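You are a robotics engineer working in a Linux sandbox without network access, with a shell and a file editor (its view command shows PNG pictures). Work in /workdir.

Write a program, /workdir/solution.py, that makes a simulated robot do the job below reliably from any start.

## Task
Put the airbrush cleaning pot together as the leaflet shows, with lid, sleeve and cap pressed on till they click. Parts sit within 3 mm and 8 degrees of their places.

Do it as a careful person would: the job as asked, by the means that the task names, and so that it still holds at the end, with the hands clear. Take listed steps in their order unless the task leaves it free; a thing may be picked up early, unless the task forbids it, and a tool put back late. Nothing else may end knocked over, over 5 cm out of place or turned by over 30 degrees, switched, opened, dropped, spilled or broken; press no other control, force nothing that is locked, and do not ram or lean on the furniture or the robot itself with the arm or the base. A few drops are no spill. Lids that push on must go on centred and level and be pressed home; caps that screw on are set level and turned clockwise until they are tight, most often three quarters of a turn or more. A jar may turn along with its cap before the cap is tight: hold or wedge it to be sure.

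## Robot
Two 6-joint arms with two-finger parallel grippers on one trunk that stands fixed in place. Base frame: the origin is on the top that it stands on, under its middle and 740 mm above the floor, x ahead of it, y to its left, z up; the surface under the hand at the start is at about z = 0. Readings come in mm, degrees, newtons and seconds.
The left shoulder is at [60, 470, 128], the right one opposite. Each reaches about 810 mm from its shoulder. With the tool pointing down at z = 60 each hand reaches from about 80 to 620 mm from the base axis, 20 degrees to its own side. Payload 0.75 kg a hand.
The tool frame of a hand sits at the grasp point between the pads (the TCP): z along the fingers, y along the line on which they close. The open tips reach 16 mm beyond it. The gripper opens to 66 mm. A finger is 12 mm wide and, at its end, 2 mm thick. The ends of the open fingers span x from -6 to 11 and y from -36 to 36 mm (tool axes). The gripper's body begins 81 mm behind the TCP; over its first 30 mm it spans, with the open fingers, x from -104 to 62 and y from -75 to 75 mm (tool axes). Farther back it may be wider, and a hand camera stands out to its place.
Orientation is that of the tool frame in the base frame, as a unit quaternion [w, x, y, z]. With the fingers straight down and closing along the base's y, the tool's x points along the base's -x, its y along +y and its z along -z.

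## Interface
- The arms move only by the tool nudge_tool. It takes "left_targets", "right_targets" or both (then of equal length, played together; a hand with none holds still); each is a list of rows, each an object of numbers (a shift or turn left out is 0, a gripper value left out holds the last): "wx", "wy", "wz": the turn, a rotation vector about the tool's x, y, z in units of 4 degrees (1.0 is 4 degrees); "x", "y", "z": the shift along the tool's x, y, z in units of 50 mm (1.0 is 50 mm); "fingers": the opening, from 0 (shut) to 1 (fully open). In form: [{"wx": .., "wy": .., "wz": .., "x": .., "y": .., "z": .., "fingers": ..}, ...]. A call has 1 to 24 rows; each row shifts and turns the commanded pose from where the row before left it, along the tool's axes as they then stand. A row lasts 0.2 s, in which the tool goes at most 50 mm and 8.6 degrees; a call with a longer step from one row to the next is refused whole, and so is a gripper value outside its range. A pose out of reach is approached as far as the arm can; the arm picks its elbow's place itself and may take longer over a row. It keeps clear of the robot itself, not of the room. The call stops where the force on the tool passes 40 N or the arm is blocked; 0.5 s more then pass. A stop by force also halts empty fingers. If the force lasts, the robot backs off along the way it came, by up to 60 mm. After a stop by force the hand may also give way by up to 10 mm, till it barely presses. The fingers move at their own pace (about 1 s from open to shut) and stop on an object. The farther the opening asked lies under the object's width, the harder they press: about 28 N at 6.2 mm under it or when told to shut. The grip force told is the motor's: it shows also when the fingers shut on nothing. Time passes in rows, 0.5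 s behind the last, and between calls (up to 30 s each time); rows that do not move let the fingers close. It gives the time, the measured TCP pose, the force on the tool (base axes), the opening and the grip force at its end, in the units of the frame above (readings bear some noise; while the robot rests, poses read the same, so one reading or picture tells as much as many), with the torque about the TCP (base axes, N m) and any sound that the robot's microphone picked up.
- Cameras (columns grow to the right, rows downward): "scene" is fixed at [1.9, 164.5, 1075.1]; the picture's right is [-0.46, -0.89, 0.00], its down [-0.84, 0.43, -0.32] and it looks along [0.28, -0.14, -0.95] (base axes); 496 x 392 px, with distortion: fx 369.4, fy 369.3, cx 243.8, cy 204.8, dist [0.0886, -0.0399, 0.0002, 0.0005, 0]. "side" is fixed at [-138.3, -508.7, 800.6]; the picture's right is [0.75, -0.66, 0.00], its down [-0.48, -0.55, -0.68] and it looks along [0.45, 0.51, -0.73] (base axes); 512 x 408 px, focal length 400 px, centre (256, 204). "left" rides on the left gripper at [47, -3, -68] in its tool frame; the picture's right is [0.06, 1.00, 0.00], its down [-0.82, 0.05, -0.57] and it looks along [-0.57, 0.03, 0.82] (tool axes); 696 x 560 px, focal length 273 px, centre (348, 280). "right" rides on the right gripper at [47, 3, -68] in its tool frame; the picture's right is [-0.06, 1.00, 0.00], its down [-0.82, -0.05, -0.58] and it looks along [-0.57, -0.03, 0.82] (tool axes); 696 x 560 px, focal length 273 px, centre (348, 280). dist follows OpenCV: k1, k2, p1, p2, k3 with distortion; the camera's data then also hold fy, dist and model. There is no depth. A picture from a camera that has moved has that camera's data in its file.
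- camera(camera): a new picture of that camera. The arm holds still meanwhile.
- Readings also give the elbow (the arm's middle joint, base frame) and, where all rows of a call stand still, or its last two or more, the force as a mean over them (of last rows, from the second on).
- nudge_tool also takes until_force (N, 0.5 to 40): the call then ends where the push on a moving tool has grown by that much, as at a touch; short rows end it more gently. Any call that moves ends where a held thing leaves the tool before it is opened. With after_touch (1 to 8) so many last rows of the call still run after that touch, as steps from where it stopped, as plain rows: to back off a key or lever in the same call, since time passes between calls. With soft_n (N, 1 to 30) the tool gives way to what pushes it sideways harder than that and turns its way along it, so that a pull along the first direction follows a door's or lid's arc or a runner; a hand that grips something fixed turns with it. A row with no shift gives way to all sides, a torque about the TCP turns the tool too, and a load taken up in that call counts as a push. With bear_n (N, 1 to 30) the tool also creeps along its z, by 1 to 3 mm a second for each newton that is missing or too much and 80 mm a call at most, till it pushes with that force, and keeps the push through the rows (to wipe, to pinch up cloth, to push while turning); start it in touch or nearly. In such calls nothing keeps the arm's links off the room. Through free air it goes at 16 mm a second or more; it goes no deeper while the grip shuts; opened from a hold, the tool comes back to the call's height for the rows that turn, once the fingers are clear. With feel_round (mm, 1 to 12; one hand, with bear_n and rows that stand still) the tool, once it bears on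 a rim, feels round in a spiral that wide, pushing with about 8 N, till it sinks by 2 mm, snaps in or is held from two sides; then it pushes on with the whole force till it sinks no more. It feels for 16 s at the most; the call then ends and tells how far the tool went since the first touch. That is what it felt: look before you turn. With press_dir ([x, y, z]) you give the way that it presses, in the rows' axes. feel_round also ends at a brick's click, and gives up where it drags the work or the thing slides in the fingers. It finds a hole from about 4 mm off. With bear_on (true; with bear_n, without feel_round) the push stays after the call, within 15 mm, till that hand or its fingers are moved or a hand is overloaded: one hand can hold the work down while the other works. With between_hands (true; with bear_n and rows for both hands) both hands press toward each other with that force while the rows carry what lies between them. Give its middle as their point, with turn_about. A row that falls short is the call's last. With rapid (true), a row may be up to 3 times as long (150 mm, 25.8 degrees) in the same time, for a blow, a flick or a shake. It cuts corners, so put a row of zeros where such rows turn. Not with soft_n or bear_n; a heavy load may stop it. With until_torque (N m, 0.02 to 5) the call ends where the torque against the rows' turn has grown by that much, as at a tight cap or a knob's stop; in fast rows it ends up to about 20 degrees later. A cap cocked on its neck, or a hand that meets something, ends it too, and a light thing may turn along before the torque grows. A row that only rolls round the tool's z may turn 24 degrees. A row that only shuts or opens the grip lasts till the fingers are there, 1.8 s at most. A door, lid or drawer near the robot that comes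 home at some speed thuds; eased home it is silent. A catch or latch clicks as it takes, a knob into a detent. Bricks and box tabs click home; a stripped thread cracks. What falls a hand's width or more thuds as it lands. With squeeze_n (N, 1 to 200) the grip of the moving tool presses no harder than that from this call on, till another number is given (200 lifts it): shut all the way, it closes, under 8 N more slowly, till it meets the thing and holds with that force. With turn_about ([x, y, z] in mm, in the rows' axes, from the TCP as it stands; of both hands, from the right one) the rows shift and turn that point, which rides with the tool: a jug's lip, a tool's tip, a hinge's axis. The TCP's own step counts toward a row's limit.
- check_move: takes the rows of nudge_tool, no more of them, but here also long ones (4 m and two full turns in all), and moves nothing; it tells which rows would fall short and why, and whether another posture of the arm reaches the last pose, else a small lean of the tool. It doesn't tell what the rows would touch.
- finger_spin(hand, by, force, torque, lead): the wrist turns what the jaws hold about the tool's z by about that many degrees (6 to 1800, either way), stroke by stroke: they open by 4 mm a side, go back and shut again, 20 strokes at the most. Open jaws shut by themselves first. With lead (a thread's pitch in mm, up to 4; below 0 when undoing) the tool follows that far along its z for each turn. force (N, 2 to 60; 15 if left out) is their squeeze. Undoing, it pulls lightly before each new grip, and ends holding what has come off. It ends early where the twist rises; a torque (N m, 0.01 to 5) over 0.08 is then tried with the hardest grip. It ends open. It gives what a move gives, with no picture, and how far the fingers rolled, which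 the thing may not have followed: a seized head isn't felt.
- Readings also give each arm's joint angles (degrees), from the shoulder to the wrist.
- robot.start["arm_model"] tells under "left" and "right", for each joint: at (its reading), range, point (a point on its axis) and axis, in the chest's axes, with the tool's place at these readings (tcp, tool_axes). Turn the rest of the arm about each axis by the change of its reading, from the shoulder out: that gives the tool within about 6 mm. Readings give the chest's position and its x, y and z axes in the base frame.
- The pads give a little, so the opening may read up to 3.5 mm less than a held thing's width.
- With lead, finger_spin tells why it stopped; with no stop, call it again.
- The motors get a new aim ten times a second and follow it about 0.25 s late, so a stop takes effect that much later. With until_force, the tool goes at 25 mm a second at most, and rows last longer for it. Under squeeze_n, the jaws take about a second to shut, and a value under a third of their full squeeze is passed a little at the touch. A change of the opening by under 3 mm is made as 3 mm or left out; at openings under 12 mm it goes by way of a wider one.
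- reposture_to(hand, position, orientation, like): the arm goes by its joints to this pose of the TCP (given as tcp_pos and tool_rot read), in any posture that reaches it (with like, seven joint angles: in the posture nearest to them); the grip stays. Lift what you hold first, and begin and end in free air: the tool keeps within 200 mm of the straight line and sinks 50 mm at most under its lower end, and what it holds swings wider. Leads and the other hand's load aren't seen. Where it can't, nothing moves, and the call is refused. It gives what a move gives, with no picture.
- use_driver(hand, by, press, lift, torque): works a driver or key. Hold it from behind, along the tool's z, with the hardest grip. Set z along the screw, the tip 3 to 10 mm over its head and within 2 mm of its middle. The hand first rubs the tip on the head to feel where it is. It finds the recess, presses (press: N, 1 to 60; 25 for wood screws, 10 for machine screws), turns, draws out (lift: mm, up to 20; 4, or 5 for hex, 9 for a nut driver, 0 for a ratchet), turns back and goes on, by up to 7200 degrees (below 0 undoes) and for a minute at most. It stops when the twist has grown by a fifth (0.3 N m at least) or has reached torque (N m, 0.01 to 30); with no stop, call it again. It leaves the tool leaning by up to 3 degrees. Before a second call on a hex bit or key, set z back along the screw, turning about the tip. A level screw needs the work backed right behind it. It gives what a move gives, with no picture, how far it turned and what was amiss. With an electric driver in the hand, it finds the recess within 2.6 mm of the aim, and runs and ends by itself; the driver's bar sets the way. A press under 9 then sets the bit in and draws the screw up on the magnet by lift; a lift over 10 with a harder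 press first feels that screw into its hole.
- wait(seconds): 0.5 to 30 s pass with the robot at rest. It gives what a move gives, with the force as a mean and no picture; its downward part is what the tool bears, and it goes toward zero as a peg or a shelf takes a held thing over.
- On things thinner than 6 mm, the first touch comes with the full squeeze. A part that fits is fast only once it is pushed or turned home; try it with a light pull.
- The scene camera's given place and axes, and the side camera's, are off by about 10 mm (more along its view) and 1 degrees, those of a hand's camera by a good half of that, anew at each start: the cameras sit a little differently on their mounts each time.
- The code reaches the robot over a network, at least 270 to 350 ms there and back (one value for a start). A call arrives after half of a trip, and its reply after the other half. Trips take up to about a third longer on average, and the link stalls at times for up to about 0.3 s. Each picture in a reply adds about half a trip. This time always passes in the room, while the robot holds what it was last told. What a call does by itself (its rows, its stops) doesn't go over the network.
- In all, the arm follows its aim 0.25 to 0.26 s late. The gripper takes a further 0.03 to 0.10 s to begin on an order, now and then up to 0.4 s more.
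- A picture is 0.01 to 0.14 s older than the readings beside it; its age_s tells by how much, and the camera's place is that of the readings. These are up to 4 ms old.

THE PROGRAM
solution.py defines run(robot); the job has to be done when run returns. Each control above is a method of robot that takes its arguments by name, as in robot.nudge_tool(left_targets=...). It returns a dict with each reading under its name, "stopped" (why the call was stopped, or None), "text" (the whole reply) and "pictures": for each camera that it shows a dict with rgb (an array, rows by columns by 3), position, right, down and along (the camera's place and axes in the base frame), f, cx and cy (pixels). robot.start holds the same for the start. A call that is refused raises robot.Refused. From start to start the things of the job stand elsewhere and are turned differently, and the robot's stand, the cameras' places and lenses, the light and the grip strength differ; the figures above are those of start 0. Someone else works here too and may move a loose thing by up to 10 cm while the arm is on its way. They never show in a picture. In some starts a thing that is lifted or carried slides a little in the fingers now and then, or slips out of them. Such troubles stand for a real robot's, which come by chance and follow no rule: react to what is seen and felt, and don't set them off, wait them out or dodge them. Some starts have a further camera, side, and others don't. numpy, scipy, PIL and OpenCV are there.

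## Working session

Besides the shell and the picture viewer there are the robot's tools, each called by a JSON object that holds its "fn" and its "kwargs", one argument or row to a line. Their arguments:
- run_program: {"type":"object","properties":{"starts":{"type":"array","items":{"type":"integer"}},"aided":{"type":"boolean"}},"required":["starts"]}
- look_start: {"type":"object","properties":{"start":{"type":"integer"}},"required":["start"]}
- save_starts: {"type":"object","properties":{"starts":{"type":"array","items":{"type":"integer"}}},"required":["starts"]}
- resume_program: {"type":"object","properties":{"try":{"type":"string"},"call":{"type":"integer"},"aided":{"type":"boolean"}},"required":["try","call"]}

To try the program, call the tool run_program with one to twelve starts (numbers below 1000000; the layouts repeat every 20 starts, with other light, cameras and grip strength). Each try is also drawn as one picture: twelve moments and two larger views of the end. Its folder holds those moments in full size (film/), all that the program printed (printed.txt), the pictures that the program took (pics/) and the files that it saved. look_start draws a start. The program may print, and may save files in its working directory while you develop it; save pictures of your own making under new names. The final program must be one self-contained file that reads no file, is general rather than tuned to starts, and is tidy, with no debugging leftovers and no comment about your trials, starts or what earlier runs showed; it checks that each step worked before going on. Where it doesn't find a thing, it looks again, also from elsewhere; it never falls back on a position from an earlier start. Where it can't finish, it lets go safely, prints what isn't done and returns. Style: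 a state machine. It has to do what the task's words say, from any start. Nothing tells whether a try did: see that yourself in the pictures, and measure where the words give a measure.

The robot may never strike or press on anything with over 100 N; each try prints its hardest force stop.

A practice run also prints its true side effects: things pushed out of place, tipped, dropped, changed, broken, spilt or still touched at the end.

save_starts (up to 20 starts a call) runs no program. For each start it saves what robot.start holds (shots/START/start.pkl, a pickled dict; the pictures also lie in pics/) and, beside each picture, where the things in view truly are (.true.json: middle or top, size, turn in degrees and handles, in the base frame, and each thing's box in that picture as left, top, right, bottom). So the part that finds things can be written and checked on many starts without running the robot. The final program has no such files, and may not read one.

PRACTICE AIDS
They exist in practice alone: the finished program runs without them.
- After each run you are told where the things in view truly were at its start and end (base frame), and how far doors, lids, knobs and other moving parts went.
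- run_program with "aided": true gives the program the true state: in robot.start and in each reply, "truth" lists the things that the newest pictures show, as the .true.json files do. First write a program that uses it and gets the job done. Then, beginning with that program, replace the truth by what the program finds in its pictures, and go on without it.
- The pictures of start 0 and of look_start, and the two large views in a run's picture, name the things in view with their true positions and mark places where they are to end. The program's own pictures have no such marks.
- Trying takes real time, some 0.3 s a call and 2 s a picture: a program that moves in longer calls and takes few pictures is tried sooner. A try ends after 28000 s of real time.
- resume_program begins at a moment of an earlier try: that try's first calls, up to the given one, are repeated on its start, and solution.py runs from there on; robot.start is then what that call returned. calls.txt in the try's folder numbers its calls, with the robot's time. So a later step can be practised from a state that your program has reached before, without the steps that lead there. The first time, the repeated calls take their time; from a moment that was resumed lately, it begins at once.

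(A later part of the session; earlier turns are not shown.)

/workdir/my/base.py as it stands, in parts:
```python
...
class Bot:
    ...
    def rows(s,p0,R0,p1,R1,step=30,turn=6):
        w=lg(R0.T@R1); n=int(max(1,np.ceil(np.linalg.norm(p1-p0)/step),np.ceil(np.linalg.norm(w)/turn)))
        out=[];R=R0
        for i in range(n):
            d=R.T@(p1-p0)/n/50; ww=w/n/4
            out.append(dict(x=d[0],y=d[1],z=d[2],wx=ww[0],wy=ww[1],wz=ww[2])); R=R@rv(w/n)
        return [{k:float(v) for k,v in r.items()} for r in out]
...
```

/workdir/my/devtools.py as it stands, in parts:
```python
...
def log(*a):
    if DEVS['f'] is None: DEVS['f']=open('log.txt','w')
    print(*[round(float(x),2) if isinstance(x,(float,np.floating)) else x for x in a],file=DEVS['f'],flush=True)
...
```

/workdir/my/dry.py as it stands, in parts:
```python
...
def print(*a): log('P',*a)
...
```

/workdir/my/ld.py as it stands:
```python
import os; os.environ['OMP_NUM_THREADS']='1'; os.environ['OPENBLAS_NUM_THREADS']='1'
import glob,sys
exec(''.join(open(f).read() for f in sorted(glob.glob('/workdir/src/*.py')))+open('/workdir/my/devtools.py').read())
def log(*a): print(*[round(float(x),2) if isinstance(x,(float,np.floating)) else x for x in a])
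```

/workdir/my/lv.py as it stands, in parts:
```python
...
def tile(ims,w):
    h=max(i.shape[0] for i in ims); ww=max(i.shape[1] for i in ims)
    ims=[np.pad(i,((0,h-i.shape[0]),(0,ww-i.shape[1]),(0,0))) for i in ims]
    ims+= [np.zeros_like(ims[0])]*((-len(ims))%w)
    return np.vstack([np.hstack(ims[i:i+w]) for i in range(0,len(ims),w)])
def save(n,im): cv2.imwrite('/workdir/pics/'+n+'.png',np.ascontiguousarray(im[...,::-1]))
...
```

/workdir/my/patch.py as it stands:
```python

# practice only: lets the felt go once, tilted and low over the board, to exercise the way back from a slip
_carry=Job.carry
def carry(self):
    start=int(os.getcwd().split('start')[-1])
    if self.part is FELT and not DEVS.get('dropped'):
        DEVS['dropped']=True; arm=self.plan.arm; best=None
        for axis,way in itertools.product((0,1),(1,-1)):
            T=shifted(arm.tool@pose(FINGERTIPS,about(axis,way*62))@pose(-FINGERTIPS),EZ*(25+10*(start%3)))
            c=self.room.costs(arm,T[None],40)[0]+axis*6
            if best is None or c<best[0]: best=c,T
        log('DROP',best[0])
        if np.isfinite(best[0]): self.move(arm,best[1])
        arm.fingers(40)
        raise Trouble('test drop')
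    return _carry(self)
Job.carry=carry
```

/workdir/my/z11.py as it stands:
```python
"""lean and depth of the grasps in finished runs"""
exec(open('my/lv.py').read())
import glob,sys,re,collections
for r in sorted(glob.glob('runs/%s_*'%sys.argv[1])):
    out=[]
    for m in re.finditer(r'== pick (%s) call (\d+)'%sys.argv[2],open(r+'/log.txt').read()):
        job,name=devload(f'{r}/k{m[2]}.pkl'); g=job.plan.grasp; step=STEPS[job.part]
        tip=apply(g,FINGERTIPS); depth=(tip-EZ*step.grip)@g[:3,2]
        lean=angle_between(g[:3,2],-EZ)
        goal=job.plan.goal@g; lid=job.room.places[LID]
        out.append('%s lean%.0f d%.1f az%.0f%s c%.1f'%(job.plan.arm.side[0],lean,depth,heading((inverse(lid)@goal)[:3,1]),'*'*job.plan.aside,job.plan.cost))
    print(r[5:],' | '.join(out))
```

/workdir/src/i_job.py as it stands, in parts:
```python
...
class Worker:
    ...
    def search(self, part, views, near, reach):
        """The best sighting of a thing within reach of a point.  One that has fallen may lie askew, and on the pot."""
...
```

{"fn": "run_program", "kwargs": {
  "starts": [66,44,72,2,8,14,16,18,30,3,9,19],
  "aided": true
}}

```text
start 66: the program ran to its end; ended at 758 s after 478 calls; force stops 0; side effects: none; picture: runs/049_start66/film.png
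truly, at the start (base frame, mm): glass jar middle [298.0, -22.0, 57.0], turned -155.0 degrees; forked rest middle [271.0, 270.0, 18.0], turned -161.0 degrees; felt filter middle [451.0, -158.0, 22.0], turned -161.0 degrees; pot lid middle [323.0, 140.0, 26.0], turned 31.0 degrees; rubber inlet sleeve middle [286.0, -305.0, 21.0], turned -164.0 degrees; filter cap middle [292.0, -146.0, 24.0], turned 55.0 degrees; display stand box middle [422.0, 674.0, 8.0], turned -92.0 degrees
truly, at the end (base frame, mm): glass jar middle [300.0, -21.0, 57.0], turned -155.0 degrees; forked rest middle [297.0, 10.0, 142.0], turned -86.0 degrees; felt filter middle [299.0, -21.0, 116.0], turned -127.0 degrees; pot lid middle [300.0, -21.0, 106.0], turned -86.0 degrees; rubber inlet sleeve middle [301.0, -53.0, 111.0], turned -136.0 degrees; filter cap middle [300.0, -21.0, 118.0], turned 57.0 degrees
the lid is in its place
the sleeve is in its place
the rest is in its place
carry: test drop
the felt is in its place
the cap is in its place
the pot is put together

start 44: the program ran to its end; ended at 796 s after 497 calls; force stops 0; side effects: none; picture: runs/049_start44/film.png
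truly, at the start (base frame, mm): glass jar middle [250.0, -8.0, 57.0], turned -129.0 degrees; forked rest middle [200.0, 289.0, 18.0], turned -164.0 degrees; felt filter middle [303.0, -166.0, 22.0], turned 126.0 degrees; pot lid middle [214.0, 155.0, 26.0], turned 15.0 degrees; rubber inlet sleeve middle [175.0, -136.0, 21.0], turned 155.0 degrees; filter cap middle [348.0, -108.0, 24.0], turned 179.0 degrees; work board middle [251.0, 29.0, 12.0], turned -89.0 degrees; cleaning pot leaflet middle [529.0, -22.0, 133.0], turned -90.0 degrees
truly, at the end (base frame, mm): glass jar middle [320.0, -16.0, 57.0], turned -126.0 degrees; forked rest middle [318.0, 16.0, 142.0], turned -87.0 degrees; felt filter middle [320.0, -15.0, 116.0], turned -60.0 degrees; pot lid middle [320.0, -16.0, 106.0], turned -86.0 degrees; rubber inlet sleeve middle [322.0, -47.0, 111.0], turned -145.0 degrees; filter cap middle [320.0, -16.0, 118.0], turned -173.0 degrees
the lid is in its place
the sleeve is in its place
the rest is in its place
carry: test drop
the felt is in its place
the cap is in its place
the pot is put together

start 72: the program ran to its end; ended at 862 s after 500 calls; force stops 0; side effects: none; picture: runs/049_start72/film.png
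truly, at the start (base frame, mm): glass jar middle [278.0, -67.0, 57.0], turned 165.0 degrees; forked rest middle [211.0, 256.0, 18.0], turned -164.0 degrees; felt filter middle [281.0, -223.0, 22.0], turned 34.0 degrees; pot lid middle [288.0, 115.0, 26.0], turned 90.0 degrees; rubber inlet sleeve middle [178.0, 125.0, 21.0], turned 99.0 degrees; filter cap middle [369.0, -92.0, 24.0], turned -72.0 degrees; work board middle [261.0, -4.0, 12.0], turned -89.0 degrees; cleaning pot leaflet middle [532.0, -36.0, 133.0], turned -90.0 degrees
truly, at the end (base frame, mm): glass jar middle [280.0, -65.0, 57.0], turned 166.0 degrees; forked rest middle [279.0, -33.0, 142.0], turned -88.0 degrees; felt filter middle [280.0, -66.0, 116.0], turned -4.0 degrees; pot lid middle [280.0, -65.0, 106.0], turned -88.0 degrees; rubber inlet sleeve middle [282.0, -96.0, 111.0], turned 2.0 degrees; filter cap middle [280.0, -65.0, 118.0], turned -168.0 degrees
the lid is in its place
the sleeve is in its place
the rest is in its place
carry: test drop
carry: the right arm was stopped: stopped in row 7 (right hand): the held thing left the tool; the commanded pose is now the measured one
the felt is in its place
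the cap is in its place
the pot is put together

start 2: the program ran to its end; ended at 886 s after 589 calls; force stops 0; side effects: none; picture: runs/049_start2/film.png
truly, at the start (base frame, mm): glass jar middle [334.0, 11.0, 57.0], turned -103.0 degrees; forked rest middle [207.0, 259.0, 18.0], turned -165.0 degrees; felt filter middle [348.0, -105.0, 22.0], turned -105.0 degrees; pot lid middle [210.0, 160.0, 26.0], turned -79.0 degrees; rubber inlet sleeve middle [170.0, -99.0, 21.0], turned -180.0 degrees; filter cap middle [307.0, 110.0, 24.0], turned 36.0 degrees; work board middle [254.0, -2.0, 12.0], turned -90.0 degrees; cleaning pot leaflet middle [521.0, 3.0, 133.0], turned -92.0 degrees
truly, at the end (base frame, mm): glass jar middle [333.0, 19.0, 57.0], turned -104.0 degrees; forked rest middle [333.0, 50.0, 142.0], turned -90.0 degrees; felt filter middle [333.0, 18.0, 116.0], turned 41.0 degrees; pot lid middle [333.0, 19.0, 106.0], turned -90.0 degrees; rubber inlet sleeve middle [333.0, -13.0, 111.0], turned -169.0 degrees; filter cap middle [333.0, 19.0, 118.0], turned -34.0 degrees; display stand box middle [322.0, 674.0, 8.0], turned -92.0 degrees
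the lid is in its place
the sleeve is in its place
the rest is in its place
carry: test drop
approach: the felt is not where it was seen
the felt is in its place
the cap is in its place
the pot is put together

start 8: the program ran to its end; ended at 680 s after 429 calls; force stops 0; side effects: none; picture: runs/049_start8/film.png
truly, at the start (base frame, mm): glass jar middle [326.0, 0.0, 57.0], turned -137.0 degrees; forked rest middle [310.0, 300.0, 18.0], turned -167.0 degrees; felt filter middle [359.0, -158.0, 22.0], turned -179.0 degrees; pot lid middle [409.0, 170.0, 26.0], turned -112.0 degrees; rubber inlet sleeve middle [305.0, -250.0, 21.0], turned 21.0 degrees; filter cap middle [305.0, -163.0, 24.0], turned -58.0 degrees; display stand box middle [422.0, 674.0, 8.0], turned -92.0 degrees; cleaning pot leaflet middle [615.0, -62.0, 133.0], turned -90.0 degrees
truly, at the end (base frame, mm): glass jar middle [327.0, 4.0, 57.0], turned -133.0 degrees; forked rest middle [327.0, 36.0, 142.0], turned -90.0 degrees; felt filter middle [327.0, 4.0, 116.0], turned -55.0 degrees; pot lid middle [327.0, 4.0, 106.0], turned -90.0 degrees; rubber inlet sleeve middle [327.0, -27.0, 111.0], turned -140.0 degrees; filter cap middle [327.0, 4.0, 118.0], turned -78.0 degrees; display stand box middle [422.0, 674.0, 8.0], turned -92.0 degrees
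the lid is in its place
the sleeve is in its place
the rest is in its place
carry: test drop
the felt is in its place
the cap is in its place
the pot is put together

start 14: the program ran to its end; ended at 770 s after 475 calls; force stops 0; side effects: none; picture: runs/049_start14/film.png
truly, at the start (base frame, mm): glass jar middle [317.0, -104.0, 57.0], turned 39.0 degrees; forked rest middle [253.0, 216.0, 18.0], turned -165.0 degrees; felt filter middle [328.0, 16.0, 22.0], turned 32.0 degrees; pot lid middle [268.0, 105.0, 26.0], turned -90.0 degrees; rubber inlet sleeve middle [221.0, -115.0, 21.0], turned -29.0 degrees; filter cap middle [391.0, -218.0, 24.0], turned -91.0 degrees; work board middle [298.0, -45.0, 12.0], turned -90.0 degrees; cleaning pot leaflet middle [563.0, 60.0, 133.0], turned -89.0 degrees
truly, at the end (base frame, mm): glass jar middle [250.0, -36.0, 57.0], turned 40.0 degrees; forked rest middle [249.0, -4.0, 142.0], turned -88.0 degrees; felt filter middle [251.0, -36.0, 116.0], turned -43.0 degrees; pot lid middle [250.0, -36.0, 106.0], turned -87.0 degrees; rubber inlet sleeve middle [252.0, -67.0, 111.0], turned -147.0 degrees; filter cap middle [250.0, -36.0, 118.0], turned -56.0 degrees; work board middle [298.0, -45.0, 12.0], turned -90.0 degrees
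the lid is in its place
the sleeve is in its place
the rest is in its place
carry: test drop
the felt is in its place
the cap is in its place
the pot is put together

start 16: the program ran to its end; ended at 767 s after 497 calls; force stops 0; side effects: none; picture: runs/049_start16/film.png
truly, at the start (base frame, mm): glass jar middle [340.0, -9.0, 57.0], turned 4.0 degrees; forked rest middle [221.0, 280.0, 18.0], turned -166.0 degrees; felt filter middle [201.0, -89.0, 22.0], turned -142.0 degrees; pot lid middle [309.0, 171.0, 26.0], turned -101.0 degrees; rubber inlet sleeve middle [211.0, -261.0, 21.0], turned 177.0 degrees; filter cap middle [304.0, -184.0, 24.0], turned -171.0 degrees; display stand box middle [322.0, 674.0, 8.0], turned -92.0 degrees
truly, at the end (base frame, mm): glass jar middle [341.0, -7.0, 57.0], turned 7.0 degrees; forked rest middle [340.0, 25.0, 142.0], turned -89.0 degrees; felt filter middle [341.0, -7.0, 116.0], turned 49.0 degrees; pot lid middle [341.0, -7.0, 106.0], turned -88.0 degrees; rubber inlet sleeve middle [342.0, -38.0, 111.0], turned -159.0 degrees; filter cap middle [341.0, -7.0, 118.0], turned -143.0 degrees; display stand box middle [322.0, 674.0, 8.0], turned -92.0 degrees
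the lid is in its place
the sleeve is in its place
the rest is in its place
carry: test drop
the felt is in its place
the cap is in its place
the pot is put together

start 18: the program ran to its end; ended at 728 s after 451 calls; force stops 0; side effects: none; picture: runs/049_start18/film.png
truly, at the start (base frame, mm): glass jar middle [433.0, -36.0, 57.0], turned 158.0 degrees; forked rest middle [316.0, 275.0, 18.0], turned -169.0 degrees; felt filter middle [408.0, -185.0, 22.0], turned -171.0 degrees; pot lid middle [356.0, 131.0, 26.0], turned -16.0 degrees; rubber inlet sleeve middle [272.0, -114.0, 26.0], turned -93.0 degrees; filter cap middle [322.0, -129.0, 24.0], turned 78.0 degrees; work board middle [348.0, 13.0, 12.0], turned -93.0 degrees; cleaning pot leaflet middle [627.0, -12.0, 133.0], turned -90.0 degrees
truly, at the end (base frame, mm): glass jar middle [352.0, 1.0, 57.0], turned 156.0 degrees; forked rest middle [354.0, 33.0, 142.0], turned -95.0 degrees; felt filter middle [352.0, 1.0, 116.0], turned 129.0 degrees; pot lid middle [352.0, 1.0, 106.0], turned -94.0 degrees; rubber inlet sleeve middle [350.0, -30.0, 111.0], turned -91.0 degrees; filter cap middle [352.0, 1.0, 118.0], turned 78.0 degrees
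the lid is in its place
the sleeve is in its place
the rest is in its place
carry: test drop
approach: the felt is not where it was seen
the felt is in its place
the cap is in its place
the pot is put together

start 30: the program ran to its end; ended at 790 s after 509 calls; force stops 0; side effects: none; picture: runs/049_start30/film.png
truly, at the start (base frame, mm): glass jar middle [361.0, -18.0, 57.0], turned 101.0 degrees; forked rest middle [302.0, 271.0, 18.0], turned -164.0 degrees; felt filter middle [402.0, 72.0, 22.0], turned -23.0 degrees; pot lid middle [318.0, 160.0, 26.0], turned -89.0 degrees; rubber inlet sleeve middle [282.0, -120.0, 26.0], turned -89.0 degrees; filter cap middle [371.0, -126.0, 24.0], turned 159.0 degrees; work board middle [351.0, 11.0, 12.0], turned -89.0 degrees; cleaning pot leaflet middle [633.0, -12.0, 133.0], turned -90.0 degrees
truly, at the end (base frame, mm): glass jar middle [283.0, 35.0, 57.0], turned 100.0 degrees; forked rest middle [283.0, 67.0, 142.0], turned -90.0 degrees; felt filter middle [284.0, 34.0, 116.0], turned 90.0 degrees; pot lid middle [283.0, 35.0, 106.0], turned -90.0 degrees; rubber inlet sleeve middle [283.0, 3.0, 111.0], turned -83.0 degrees; filter cap middle [283.0, 35.0, 118.0], turned 176.0 degrees
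the lid is in its place
the sleeve is in its place
the rest is in its place
carry: test drop
insert: the felt sits so in the hand that the fingers would meet the pot
release: the right arm has no free way
the felt is in its place
the cap is in its place
the pot is put together

start 3: the program ran to its end; ended at 1069 s after 586 calls; force stops 0; side effects: none; picture: runs/049_start3/film.png
truly, at the start (base frame, mm): glass jar middle [348.0, 13.0, 57.0], turned 26.0 degrees; forked rest middle [203.0, 286.0, 18.0], turned -164.0 degrees; felt filter middle [235.0, 170.0, 22.0], turned 29.0 degrees; pot lid middle [208.0, 78.0, 26.0], turned 76.0 degrees; rubber inlet sleeve middle [220.0, -265.0, 21.0], turned -89.0 degrees; filter cap middle [325.0, -162.0, 24.0], turned -45.0 degrees; cleaning pot leaflet middle [528.0, -12.0, 133.0], turned -90.0 degrees; work board middle [255.0, 27.0, 12.0], turned -88.0 degrees
truly, at the end (base frame, mm): glass jar middle [377.0, -43.0, 57.0], turned 31.0 degrees; forked rest middle [417.0, 103.0, 6.0], turned 86.0 degrees; felt filter middle [377.0, -43.0, 116.0], turned 10.0 degrees; pot lid middle [377.0, -43.0, 106.0], turned -81.0 degrees; rubber inlet sleeve middle [381.0, -75.0, 111.0], turned -172.0 degrees; filter cap middle [377.0, -43.0, 118.0], turned -9.0 degrees
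the lid is in its place
the sleeve is in its place
the rest is in its place
carry: test drop
insert: the pot is not where it was
insert: the felt sits so in the hand that the fingers would meet the pot
the felt is in its place
the cap is in its place
inspect: the rest has come out of its place
check: the rest does not sit in its place
approach: the rest is not where it was seen
approach: no grasp takes the rest to its place
approach: no grasp takes the rest to its place
approach: no grasp takes the rest to its place
not done: rest

start 9: the program ran to its end; ended at 847 s after 556 calls; force stops 0; side effects: none; picture: runs/049_start9/film.png
truly, at the start (base frame, mm): glass jar middle [294.0, -72.0, 57.0], turned 5.0 degrees; forked rest middle [211.0, 247.0, 18.0], turned -167.0 degrees; felt filter middle [208.0, 43.0, 22.0], turned -48.0 degrees; pot lid middle [273.0, 142.0, 26.0], turned 129.0 degrees; rubber inlet sleeve middle [327.0, -237.0, 21.0], turned -29.0 degrees; filter cap middle [198.0, -182.0, 24.0], turned 40.0 degrees; work board middle [251.0, -14.0, 12.0], turned -91.0 degrees; cleaning pot leaflet middle [523.0, 56.0, 133.0], turned -92.0 degrees
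truly, at the end (base frame, mm): glass jar middle [294.0, -74.0, 57.0], turned 6.0 degrees; forked rest middle [297.0, -42.0, 142.0], turned -95.0 degrees; felt filter middle [295.0, -75.0, 116.0], turned -35.0 degrees; pot lid middle [294.0, -74.0, 106.0], turned -95.0 degrees; rubber inlet sleeve middle [292.0, -105.0, 111.0], turned 162.0 degrees; filter cap middle [294.0, -74.0, 118.0], turned 56.0 degrees; display stand box middle [322.0, 674.0, 8.0], turned -92.0 degrees
the lid is in its place
the sleeve is in its place
the rest is in its place
carry: test drop
the felt is in its place
the cap is in its place
the pot is put together

start 19: the program ran to its end; ended at 797 s after 520 calls; force stops 0; side effects: none; picture: runs/049_start19/film.png
truly, at the start (base frame, mm): glass jar middle [335.0, -190.0, 57.0], turned 130.0 degrees; forked rest middle [199.0, 252.0, 18.0], turned -166.0 degrees; felt filter middle [330.0, 9.0, 22.0], turned 152.0 degrees; pot lid middle [291.0, 130.0, 26.0], turned 41.0 degrees; rubber inlet sleeve middle [169.0, -317.0, 21.0], turned 151.0 degrees; filter cap middle [228.0, -25.0, 24.0], turned 40.0 degrees; display stand box middle [322.0, 674.0, 8.0], turned -92.0 degrees
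truly, at the end (base frame, mm): glass jar middle [340.0, -186.0, 57.0], turned 135.0 degrees; forked rest middle [336.0, -154.0, 142.0], turned -84.0 degrees; felt filter middle [339.0, -186.0, 116.0], turned 19.0 degrees; pot lid middle [340.0, -186.0, 106.0], turned -84.0 degrees; rubber inlet sleeve middle [343.0, -217.0, 111.0], turned -155.0 degrees; filter cap middle [340.0, -186.0, 118.0], turned 62.0 degrees; display stand box middle [322.0, 674.0, 8.0], turned -92.0 degrees
the lid is in its place
the sleeve is in its place
the rest is in its place
carry: test drop
the felt is in its place
the cap is in its place
the pot is put together
```

```bash
cd /workdir; rm my/patch.py; python my/z11.py 049 felt;  awk '/^== approach felt/{f=1} /^== approach cap/{f=0} f' runs/049_start3/log.txt | grep -v -e settle -e sight | cut -c1-190
```

```text
049_start14 r lean28 d2.5 az-120 c4.1 | r lean28 d2.5 az-120 c3.9
049_start16 r lean10 d5.0 az-100 c2.2 | r lean60 d2.5 az-90 c9.2
049_start18 r lean20 d2.5 az-120 c2.2 | r lean60 d2.5 az-90 c8.7
049_start19 r lean10 d5.0 az-100 c2.0 | r lean20 d2.5 az-120 c2.4
049_start2 r lean20 d2.5 az-120 c2.2 | r lean20 d2.5 az-120 c2.3
049_start3 l lean0 d5.0 az90 c3.1 | l lean0 d5.0 az90 c3.1 | r lean35 d2.5 az-130 c3.6
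049_start30 l lean0 d5.0 az90 c1.4 | l lean0 d5.0 az90 c1.4 | l lean10 d5.0 az-100 c3.1
049_start44 r lean10 d5.0 az-100 c2.0 | r lean54 d2.5 az-80 c6.9
049_start66 r lean20 d2.5 az-120 c2.2 | r lean20 d2.5 az-120 c2.2
049_start72 r lean10 d2.5 az-100 c1.7 | r lean10 d2.5 az-100 c1.7 | r lean54 d2.5 az-80 c6.9
049_start8 r lean20 d2.5 az-120 c2.2 | r lean42 d2.5 az-100 c5.0
049_start9 r lean10 d5.0 az-100 c2.0 | r lean10 d5.0 az-100 c2.0
== approach felt call 315 t 491.7
plan felt left 3.11 False lean  0 bend106 q4   -4 q5  54 q6   -1 | lean  0 bend 36 q4   -4 q5  92 q6   23 |
   38 spot felt 0.89 0.29 0.05
== pick felt call 318 t 497.7
grip [-0.16 -0.04 -0.3 ] 17.5 8.1 [-3.7  5.7  1.5]
   39 held felt [np.float64(0.78), np.float64(0.75), np.float64(0.56), np.float64(0.81)] [-0.43 -0.02 -2.6   0.27 14.28 -1.21] 16.8 8.3
== carry felt call 329 t 513.0
DROP inf
TROUBLE Trouble('test drop') 
== recover felt call 330 t 515.1
== find felt call 331 t 516.9
watch lean  0 bend 82 q4   -4 q5  87 q6   -0 | 260.51
watch lean 20 bend 69 q4  -18 q5 101 q6  133 | 260.51
== approach felt call 337 t 531.0
plan felt left 3.11 False lean  0 bend106 q4   -4 q5  54 q6   -0 | lean  0 bend 36 q4   -4 q5  92 q6   23 |
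   40 spot felt 0.85 0.3 0.03
== pick felt call 341 t 542.4
grip [ 0.8  -0.03  0.52] 19.6 5.4 [ 3.1 -3.8  0.6]
   41 held felt [np.float64(0.68), np.float64(0.76), np.float64(0.73), np.float64(0.75)] [  8.31  -0.06  -4.31  -0.11 -19.16  -0.5 ] 17.1 8.2
== carry felt call 351 t 555.9
   42 held felt [np.float64(0.48), np.float64(0.9), np.float64(0.68), np.float64(0.69)] [-0.03 -0.01 -0.81 -0.09  2.57 -0.21] 16.8 9.1
   43 lid lid [np.float64(0.29), np.float64(0.33), np.float64(0.84)] [20.61  6.31  0.4  -0.16  0.16 -2.67]
== aim felt call 353 t 562.7
watch lean 50 bend102 q4   40 q5  38 q6  -53 | 245.51
== insert felt call 355 t 572.5
   44 lid lid [np.float64(0.2), np.float64(0.29), np.float64(0.29)] [16.31 13.24 -0.41 -0.47 -0.01 -0.36]
TROUBLE Trouble('the pot is not where it was') 
== recover felt call 358 t 573.5
== find felt call 362 t 582.8
      call 363 {} None ['heard: thud']
watch lean 40 bend101 q4   30 q5  37 q6  -45 | 255.38
watch lean 40 bend 65 q4  -41 q5  77 q6   94 | 255.38
== carry felt call 370 t 615.7
   45 held felt [np.float64(0.97)] [-0.36 -0.01 -0.24 -0.12  3.52 -0.13] 17.1 8.5
   46 lid lid [np.float64(0.77), np.float64(0.76), np.float64(0.74)] [ 2.96  1.29  1.07 -0.33 -0.29 -0.44]
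== aim felt call 373 t 625.4
watch lean 50 bend 93 q4   52 q5  54 q6  -81 | 196.41
== insert felt call 375 t 633.7
   47 lid lid [np.float64(0.63), np.float64(0.64), np.float64(0.58)] [-1.01 -1.    0.88  0.11 -0.53 -0.55]
   48 side lid 0.97 [-2.97 -1.16 -1.11  0.18  0.51  0.06]
   49 held felt [np.float64(0.98)] [-1.34  0.04  0.29 -0.18  2.93  0.73] 17.1 8.4
   50 held felt [np.float64(0.98)] [-1.34  0.04  0.29 -0.18  2.93  0.73] 17.1 8.4
way [-6.29 -6.92 -7.44 -7.69]
TROUBLE Trouble('the felt sits so in the hand that the fingers would meet the pot') 
== recover felt call 378 t 634.7
== find felt call 382 t 643.7
== carry felt call 383 t 648.6
   51 held felt [np.float64(0.88)] [-1.23  0.06  0.5  -0.19  3.27  0.55] 17.1 8.4
== set_down felt call 385 t 653.0
== approach felt call 394 t 665.3
plan felt right 3.62 False lean 35 bend 53 q4    1 q5  35 q6   -0 | lean 34 bend 85 q4    3 q5  35 q6   -3 |
   52 spot felt 0.85 0.52 0.02
== pick felt call 399 t 678.3
grip [ 0.96 -0.53 -0.35] 18.9 6.0 [ 0.6  4.9 -0.9]
   53 held felt [np.float64(0.95)] [ 0.6  -0.03  2.13  0.06  1.39 -0.23] 16.4 8.4
== carry felt call 412 t 694.6
   54 held felt [np.float64(0.72), np.float64(0.64), np.float64(0.61), np.float64(0.55)] [-0.21 -0.05  2.65 -0.1   2.01 -0.05] 16.4 8.6
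   55 lid lid [np.float64(0.82)] [-2.59 -1.48 -1.24  0.09  0.63  1.05]
== aim felt call 415 t 703.2
watch lean 50 bend 94 q4  -10 q5  22 q6    6 | 201.44
== insert felt call 418 t 712.1
   56 lid lid [np.float64(0.78), np.float64(0.78), np.float64(0.64)] [-0.15  0.06 -0.27  0.03  0.14  0.08]
   57 side lid 0.96 [-0.03  0.26 -0.48  0.09  0.12  0.09]
   58 held felt [np.float64(0.9)] [ 0.53  0.    2.1  -0.05  1.21 -0.17] 16.4 9.4
   59 held felt [np.float64(0.9)] [ 0.53  0.    2.1  -0.05  1.21 -0.17] 16.4 9.4
way [ 2.1   6.1   8.03 10.53]
peck (0, 0) 0.0 28 [-0.3   0.42 12.21] [-0.66 -0.14 10.9 ] [-0.74 -0.36 10.5 ] end [ 0.41  0.22  0.71  0.13 -0.32  0.  ] [-2.4 -2.7  7.4]
== release felt call 449 t 745.3
== check felt call 454 t 754.4
watch lean 30 bend 80 q4    4 q5  50 q6   -7 | 157.53
   60 lid lid [np.float64(0.71), np.float64(0.7), np.float64(0.71)] [ 0.17  0.06 -0.11 -0.02  0.   -0.15]
   61 sits felt [np.float64(1.0), np.float64(1.0), np.float64(0.71)] [-0.02 -0.21  0.61  0.08  0.08 -0.  ]
   TRUTH lid [0.0, 0.0, 49.0] y-81.0 t0; sleeve [5.0, -32.0, 54.0] y-172.0 t0; filter [1.0, 0.0, 59.0] y9.0 t0; jar [376. -43.  57.]
== tick_off felt call 457 t 757.6
== find felt call 457 t 757.6
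```

```bash
cd /workdir; awk '/^== approach felt/{f=1} /^== approach cap/{f=0} f' runs/049_start30/log.txt | grep -v -e settle -e sight | cut -c1-190; awk '/^== inspect/{f=1} f' runs/049_start3/log.txt | grep -v -e settle | cut -c1-190 | head -70
```

```text
== approach felt call 281 t 429.9
plan felt left 1.43 False lean  0 bend 54 q4    3 q5  74 q6   -0 | lean  0 bend 57 q4    3 q5  83 q6   26 |
   35 spot felt 0.87 0.22 0.03
== pick felt call 284 t 436.0
grip [ 0.65 -0.09  0.87] 17.4 9.2 [-0.4  0.7  4.6]
   36 held felt [np.float64(0.88)] [ 0.45  0.06 -0.03 -0.09 -0.56  0.37] 17.1 8.3
== carry felt call 290 t 446.1
DROP inf
TROUBLE Trouble('test drop') 
== recover felt call 291 t 448.1
== find felt call 292 t 449.9
watch lean 10 bend 52 q4    4 q5  84 q6   -6 | 265.23
watch lean 30 bend 50 q4  -27 q5  90 q6   90 | 265.23
== approach felt call 298 t 463.8
plan felt left 1.41 False lean  0 bend 55 q4    3 q5  73 q6  -20 | lean  0 bend 57 q4    3 q5  83 q6   26 |
   37 spot felt 0.87 0.15 0.02
== pick felt call 301 t 474.4
grip [ 0.16  0.39 -0.54] 17.6 7.7 [ 1.  -0.4  6.5]
   38 held felt [np.float64(0.86)] [ 0.14 -0.   -0.11  0.17  0.04 -0.47] 17.1 7.8
== carry felt call 308 t 485.1
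   39 held felt [np.float64(0.78), np.float64(0.9), np.float64(0.91), np.float64(0.88)] [-1.67 -0.09  2.09  0.1  11.59  0.01] 17.1 8.4
   40 lid lid [np.float64(0.9)] [-0.06 -0.01  0.39  0.09 -0.17  0.42]
== aim felt call 311 t 493.6
watch lean 40 bend 88 q4   13 q5  56 q6  -22 | 297.84
== insert felt call 313 t 500.6
   41 lid lid [np.float64(0.93)] [-0.2   0.08  0.73  0.03 -0.01 -0.1 ]
   42 side lid 0.95 [-1.7   0.37 -1.39 -0.16 -0.03 -0.03]
   43 held felt [np.float64(0.88)] [-0.38 -0.16  1.09  0.32 10.63 -0.9 ] 16.9 8.1
   44 held felt [np.float64(0.88)] [-0.38 -0.16  1.09  0.32 10.63 -0.9 ] 16.9 8.1
way [-4.1  -4.11 -4.09 -4.1 ]
TROUBLE Trouble('the felt sits so in the hand that the fingers would meet the pot') 
== recover felt call 316 t 501.6
== find felt call 318 t 506.6
== carry felt call 319 t 510.3
   45 held felt [np.float64(0.7), np.float64(0.85), np.float64(0.85), np.float64(0.86)] [-1.1  -0.13 -0.95  0.59 -2.3  -1.5 ] 16.9 7.6
== set_down felt call 322 t 517.0
== approach felt call 342 t 541.0
plan felt left 3.06 False lean 10 bend115 q4    3 q5  40 q6    1 | lean 10 bend 47 q4    9 q5  95 q6 -146 |
   46 spot felt 0.89 0.27 0.0
== pick felt call 345 t 544.7
grip [ 0.27 -0.54  0.82] 19.7 5.8 [-2.8  3.6  0.7]
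   47 held felt [np.float64(0.86)] [ 0.7  -0.1   0.13 -0.01 -0.28 -0.1 ] 16.9 8.0
== carry felt call 352 t 554.4
   48 held felt [np.float64(0.91)] [ 0.23 -0.07  0.6  -0.18  0.59  0.47] 16.9 8.3
   49 lid lid [np.float64(0.96)] [ 0.35 -0.2   0.43 -0.17  0.13  0.04]
== aim felt call 356 t 568.6
watch lean 50 bend100 q4  -45 q5  44 q6   62 | 238.26
== insert felt call 359 t 580.9
   50 lid lid [np.float64(0.89)] [-0.51  0.09 -0.24 -0.15 -0.21 -0.11]
   51 side lid 0.93 [-1.81  0.53 -0.87  0.04  0.07 -0.08]
   52 held felt [np.float64(0.91)] [ 0.45 -0.02  0.39 -0.21  0.27  0.54] 16.9 8.6
   53 held felt [np.float64(0.91)] [ 0.45 -0.02  0.39 -0.21  0.27  0.54] 16.9 8.6
way [1.81 3.6  5.6  6.16]
peck (0, 0) 2.85 36 [ 0.57 -0.97 11.61] [ 0.57 -1.17 11.21] [ 0.05 -0.28  8.6 ] end [-0.21  0.39  2.72 -0.03 -0.1   0.14] [  5.3 -11.4   5.1]
== release felt call 398 t 619.9
TROUBLE Trouble('the right arm has no free way') 
== recover felt call 402 t 625.1
== find felt call 407 t 634.1
== check felt call 407 t 634.1
watch lean 30 bend 87 q4   18 q5  52 q6  -32 | 167.39
   54 lid lid [np.float64(0.92)] [-0.64  0.38 -0.38  0.12  0.21 -0.09]
   55 sits felt [np.float64(1.0), np.float64(1.0), np.float64(0.74)] [ 0.17 -0.13  1.08  0.03  0.17 -0.  ]
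   TRUTH lid [0.0, 0.0, 49.0] y-90.0 t0; sleeve [0.0, -32.0, 54.0] y-83.0 t0; rest [0.0, 32.0, 85.0] y-90.0 t0; filter [1.0, 0.0, 59.0] y90.0 t0; jar [283.  35.  57.]
== tick_off felt call 411 t 643.4
== find felt call 411 t 643.4
== inspect None call 532 t 868.2
watch lean 20 bend 72 q4    3 q5  64 q6   -8 | 157.53
   76 lid lid [np.float64(0.78), np.float64(0.78), np.float64(0.78)] [-0.03  0.09  0.63 -0.65 -0.04 -1.1 ]
   77 sits sleeve [np.float64(1.0), np.float64(1.0), np.float64(1.0)] [-0.26  0.04  0.28 -0.13  0.61 -0.  ]
watch lean 30 bend 67 q4    2 q5  59 q6   -2 | 157.53
   78 lid lid [np.float64(0.75), np.float64(0.75), np.float64(0.76)] [-0.06 -0.25  0.07 -0.27 -0.09 -0.06]
   79 sits rest [np.float64(0.38), np.float64(0.45), np.float64(0.39)] [-0.84 -3.36  1.26 -3.88  0.65  0.64]
watch lean 40 bend 67 q4  -36 q5  65 q6   54 | 201.44
   80 lid lid [np.float64(0.73), np.float64(0.73), np.float64(0.73)] [ 0.39  0.14 -0.41 -0.32  0.24 -1.76]
   81 sits rest [np.float64(0.39), np.float64(0.33), np.float64(0.35)] [-0.02  0.52  1.43 -0.38  0.15 -0.33]
watch lean 50 bend 78 q4  -51 q5  59 q6   83 | 157.53
   82 lid lid [np.float64(0.73), np.float64(0.73), np.float64(0.73)] [-0.22 -0.71  0.44  0.16 -0.12  2.05]
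   83 sits rest [np.float64(0.23), np.float64(0.22), np.float64(0.19)] [ 0.13 -0.02 -0.96  0.11 -0.91  0.18]
TROUBLE Trouble('the rest has come out of its place') 
== recover rest call 540 t 885.7
== find rest call 543 t 891.8
== check rest call 543 t 891.8
watch lean 40 bend 82 q4  -16 q5  44 q6   27 | 157.53
   84 lid lid [np.float64(0.93)] [ 0.09  0.62 -0.22  0.01  0.04  0.07]
   85 sits rest [np.float64(0.45), np.float64(0.41), np.float64(0.33)] [-0.37 -0.57  2.54 -1.22  1.2  -2.57]
watch lean 40 bend 67 q4  -36 q5  65 q6   54 | 201.44
   86 lid lid [np.float64(1.0)] [ 0.33 -0.04 -0.43  0.09  0.03 -0.85]
   87 sits rest [np.float64(0.31), np.float64(0.34), np.float64(0.27)] [-0.28 -1.66  2.56 -3.77  0.56 -0.06]
watch lean 40 bend 72 q4   32 q5  58 q6  -54 | 157.53
   88 lid lid [np.float64(0.99)] [-0.58  0.22  0.22  0.02  0.02  0.45]
   89 sits rest [np.float64(0.27), np.float64(0.27), np.float64(0.28)] [ 0.28  1.04  6.95  3.96 -0.74 -0.69]
   TRUTH lid [0.0, 0.0, 49.0] y-81.0 t0; sleeve [4.0, -32.0, 54.0] y-172.0 t0; filter [0.0, 0.0, 59.0] y10.0 t0; cap [0.0, 0.0, 61.0] y-9.0 t0; jar [377. -43.  57.]
TROUBLE Trouble('the rest does not sit in its place') 
== recover rest call 549 t 903.5
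== find rest call 550 t 906.1
watch lean 20 bend 61 q4   -5 q5  69 q6    3 | 260.51
watch lean 30 bend 50 q4   25 q5  83 q6  -78 | 260.51
     sight rest [ 235.38 -179.    104.45] 164 87 0.57 0.84
     sight rest [ 176.66 -165.21  108.09] -10 95 0.73 0.99
== approach rest call 556 t 922.5
plan rest right 28.26 True lean 51 bend105 q4   47 q5  81 q6   23 | lean 42 bend 50 q4  -41 q5  42 q6 -112 |
     sight rest [ 171.93 -273.84  107.06] -2 86 0.64 1.0
TROUBLE Trouble('the rest is not where it was seen') 
== recover rest call 560 t 946.8
== find rest call 561 t 958.6
watch lean  0 bend 85 q4   -1 q5  85 q6    7 | 255.38
watch lean 20 bend 71 q4  -14 q5 100 q6  140 | 255.38
     sight rest [ 399.38 -252.21   25.24] 77 103 0.61 0.99
     sight rest [ 404.02 -240.92   19.28] 85 93 0.54 0.99
     sight rest [389.28   4.61   8.3 ] -52 76 0.61 0.02
     sight rest [393.57  53.1   -9.05] -81 74 0.72 0.0
     sight rest [ 371.75 -126.83  106.09] 3 0 0.66 0.12
     sight rest [ 371.75 -126.83  106.09] -177 0 0.66 0.12
     sight rest [ 373.1  -127.11  106.08] -85 0 0.71 0.17
     sight rest [ 373.1  -127.11  106.08] 95 0 0.71 0.17
     sight rest [ 380.23 -131.18  101.36] -92 31 0.55 0.47
watch lean 20 bend 70 q4  -23 q5  79 q6   69 | 260.51
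     sight rest [ 369.24 -111.07   48.63] -86 92 0.77 0.85
     sight rest [ 363.83 -117.68   53.57] -82 96 0.76 0.82
     sight rest [189.33 -25.07 114.43] 102 98 0.55 0.88
== approach rest call 568 t 985.2
TROUBLE Trouble('no grasp takes the rest to its place') 
== recover rest call 568 t 985.2
== find rest call 571 t 1005.1
watch lean  0 bend 56 q4   -1 q5  93 q6  -40 | 255.38
watch lean 20 bend 65 q4  -21 q5  88 q6   96 | 255.38
     sight rest [334.34 -56.21  17.76] 68 90 0.72 0.82
     sight rest [340.32  17.92  12.4 ] -85 85 0.67 0.82
     sight rest [ 209.07 -231.42  105.66] 0 92 0.64 1.0
== approach rest call 577 t 1023.1
TROUBLE Trouble('no grasp takes the rest to its place') 
== recover rest call 577 t 1023.1
== find rest call 578 t 1038.4
watch lean 20 bend 62 q4   -4 q5  69 q6   -0 | 260.51
watch lean 40 bend105 q4   31 q5  37 q6  -47 | 255.38
```

```bash
cd /workdir; python - <<'E'
import glob,re,collections
import numpy as np
for part in ('felt','sleeve','rest','cap','lid'):
    n=0; rows=[]
    for r in sorted(glob.glob('runs/04[0-3789]_*')):
        L=open(r+'/log.txt').read().replace('np.float64','').splitlines(); prev=np.zeros(6)
        H=[]
        for l in L:
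            if l.startswith('== pick'): H.append(None)
            m=re.search(r'(\d+) held %s \[([^\]]*)\] \[([^\]]*)\]'%part,l)
            if m: H.append((m[1],[float(x) for x in re.findall(r'[\d.]+',m[2])],np.array(m[3].split(),float)))
        for i,h in enumerate(H):
            if h is None: prev=np.zeros(6); continue
            n+=1
            if len(h[1])>1 and (abs(h[2][4]-prev[4])>4 or abs(h[2][:3]-prev[:3]).max()>2.5):
                nxt=[round(x[2][4],1) for x in H[i+1:i+5] if x is not None]
                rows.append('   %s %s %s tilt %.1f -> %.1f shift %s next %s'%(r[5:],h[0],h[1],prev[4],h[2][4],(h[2][:3]-prev[:3]).round(1),[float(x) for x in nxt]))
            prev=h[2]
    print(part,n); print('\n'.join(rows))
E
python my/z11.py '04[0-3789]' cap | tr '|' '\n' | grep -o 'az[-0-9]*' | sort | uniq -c | tr '\n' ';'
```

```text
felt 409
   040_start52 37 [0.78, 0.84, 0.87, 0.74] tilt -1.5 -> 6.7 shift [-1.   0.  -4.8] next [6.2, 6.2]
   040_start57 37 [0.75, 0.67, 0.79, 0.89] tilt 0.0 -> 18.4 shift [ 0.1 -0.  -2. ] next [5.3, 3.1, 3.1]
   040_start57 38 [0.54, 0.78, 0.74, 0.78] tilt 18.4 -> 5.3 shift [-0.2  0.   3. ] next [3.1, 3.1]
   040_start59 39 [0.79, 0.92, 0.92, 0.92] tilt -0.1 -> 18.6 shift [-4.   0.2 -2.5] next [15.7, 15.7]
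   041_start70 36 [0.79, 0.81, 0.81, 0.8] tilt 0.0 -> 7.5 shift [-3.   0.1  1.4] next [6.8, 2.3, 2.3, 0.3]
   042_start81 36 [0.78, 0.8, 0.79, 0.8] tilt 0.0 -> -8.5 shift [0.8 0.1 0.4] next [-7.2, -5.2, -5.2]
   047_start70 53 [0.74, 0.82, 0.79, 0.8] tilt 0.0 -> 10.5 shift [-1.  -0.   0.4] next [8.6, 6.3, 6.3, 4.0]
   049_start3 39 [0.78, 0.75, 0.56, 0.81] tilt 0.0 -> 14.3 shift [-0.4 -0.  -2.6] next [-19.2, 2.6, 3.5]
   049_start3 41 [0.68, 0.76, 0.73, 0.75] tilt 0.0 -> -19.2 shift [ 8.3 -0.1 -4.3] next [2.6, 3.5, 2.9, 2.9]
   049_start3 42 [0.48, 0.9, 0.68, 0.69] tilt -19.2 -> 2.6 shift [-8.3  0.   3.5] next [3.5, 2.9, 2.9, 3.3]
   049_start30 39 [0.78, 0.9, 0.91, 0.88] tilt 0.0 -> 11.6 shift [-1.8 -0.1  2.2] next [10.6, 10.6, -2.3]
   049_start30 45 [0.7, 0.85, 0.85, 0.86] tilt 10.6 -> -2.3 shift [-0.7  0.  -2. ] next [-0.3, 0.6, 0.3]
sleeve 366
   040_start58 15 [0.74, 0.88, 0.76, 0.74] tilt 0.0 -> -4.2 shift [-0.5 -0.   1.9] next [-7.6, 0.5, 0.5]
   040_start58 20 [0.79, 0.77, 0.89, 0.9] tilt -7.6 -> 0.5 shift [-0.7 -0.2  0.1] next [0.5]
   043_start5813 13 [0.71, 0.92, 0.89, 0.92] tilt -1.8 -> 0.8 shift [-0.3 -0.1  2.6] next [-2.0, -2.0]
   047_start70 12 [0.7, 0.86, 0.81, 0.81] tilt 0.0 -> -4.5 shift [ 0.4 -0.1  2.2] next [-5.0, -0.7, -0.7]
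   047_start80 13 [0.79, 0.87, 0.84, 0.88] tilt -0.4 -> 4.8 shift [ 1.8 -0.1 -1.2] next [1.7, 1.7]
   048_start70 17 [0.78, 0.89, 0.9, 0.89] tilt -6.0 -> 1.4 shift [-1.3 -0.1  1.2] next [1.4]
rest 406
   040_start44 29 [0.77, 0.83, 0.78, 0.74] tilt 0.0 -> -4.0 shift [ 0.4 -0.   2.1] next [-4.2, 0.0, 0.0]
   040_start54 31 [0.54, 0.94, 0.93, 0.93] tilt 1.0 -> 12.1 shift [-2.9 -0.  -3.6] next [12.4, 12.4]
   041_start68 28 [0.61, 0.99, 0.94, 0.89] tilt 1.4 -> 3.9 shift [-1.  -0.  -4.5] next [3.3, 3.3]
   042_start77 30 [0.49, 1.0, 0.97, 0.99] tilt 0.1 -> 11.2 shift [-3.5  0.  -2.3] next [9.6, 9.6]
   043_start5106 28 [0.52, 1.0, 1.0, 0.98] tilt 1.5 -> 2.6 shift [-0.1 -0.  -4. ] next [1.6, 1.6]
   047_start44 29 [0.7, 0.9, 0.81, 0.89] tilt 0.0 -> -4.3 shift [0.9 0.  1.9] next [-1.3, 3.1, 3.1]
   049_start16 30 [0.52, 0.92, 0.95, 0.95] tilt 0.1 -> 0.6 shift [ 0.1 -0.1 -2.9] next [1.6, 1.6, 1.6, 1.6]
   049_start9 32 [0.74, 0.86, 0.88, 0.86] tilt -0.3 -> 8.0 shift [-3.1  0.1 -0.1] next [3.9, 3.9, 3.8, 3.8]
cap 348
   048_start10 58 [0.79, 0.81, 0.79, 0.81] tilt -2.8 -> 1.2 shift [-0.7 -0.1  0.1] next [1.2]
lid 367
   040_start53 13 [0.51, 0.97, 0.97, 0.97] tilt -1.9 -> -5.6 shift [ 1.7  1.4 -3.7] next [0.1, 0.3, 0.3]
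   043_start5510 3 [0.75, 0.75, 0.92, 0.92] tilt -0.5 -> -1.8 shift [ 0.2 -0.2 -2.5] next [-1.8, -5.8, -6.3]
   048_start44 3 [0.73, 0.9, 0.74, 0.46] tilt -0.1 -> -2.1 shift [ 0.6 -0.1 -2.8] next [-2.0, -2.2]
     30 az-100;      1 az-110;     21 az-120;     23 az-90;      9 az90;
```

```bash
cd /workdir; python - <<'E'
exec(open('my/lv.py').read())
ims=[cv2.imread('runs/%s/o%03d.jpg'%(r,i))[...,::-1] for r,I in (('049_start3',(39,41,42,43,44,45,47)),('049_start30',(38,39,43,45)),('047_start70',(53,54,58,70))) for i in I]
save('g1',tile(ims,5))
E
```

```text
(no output)
```

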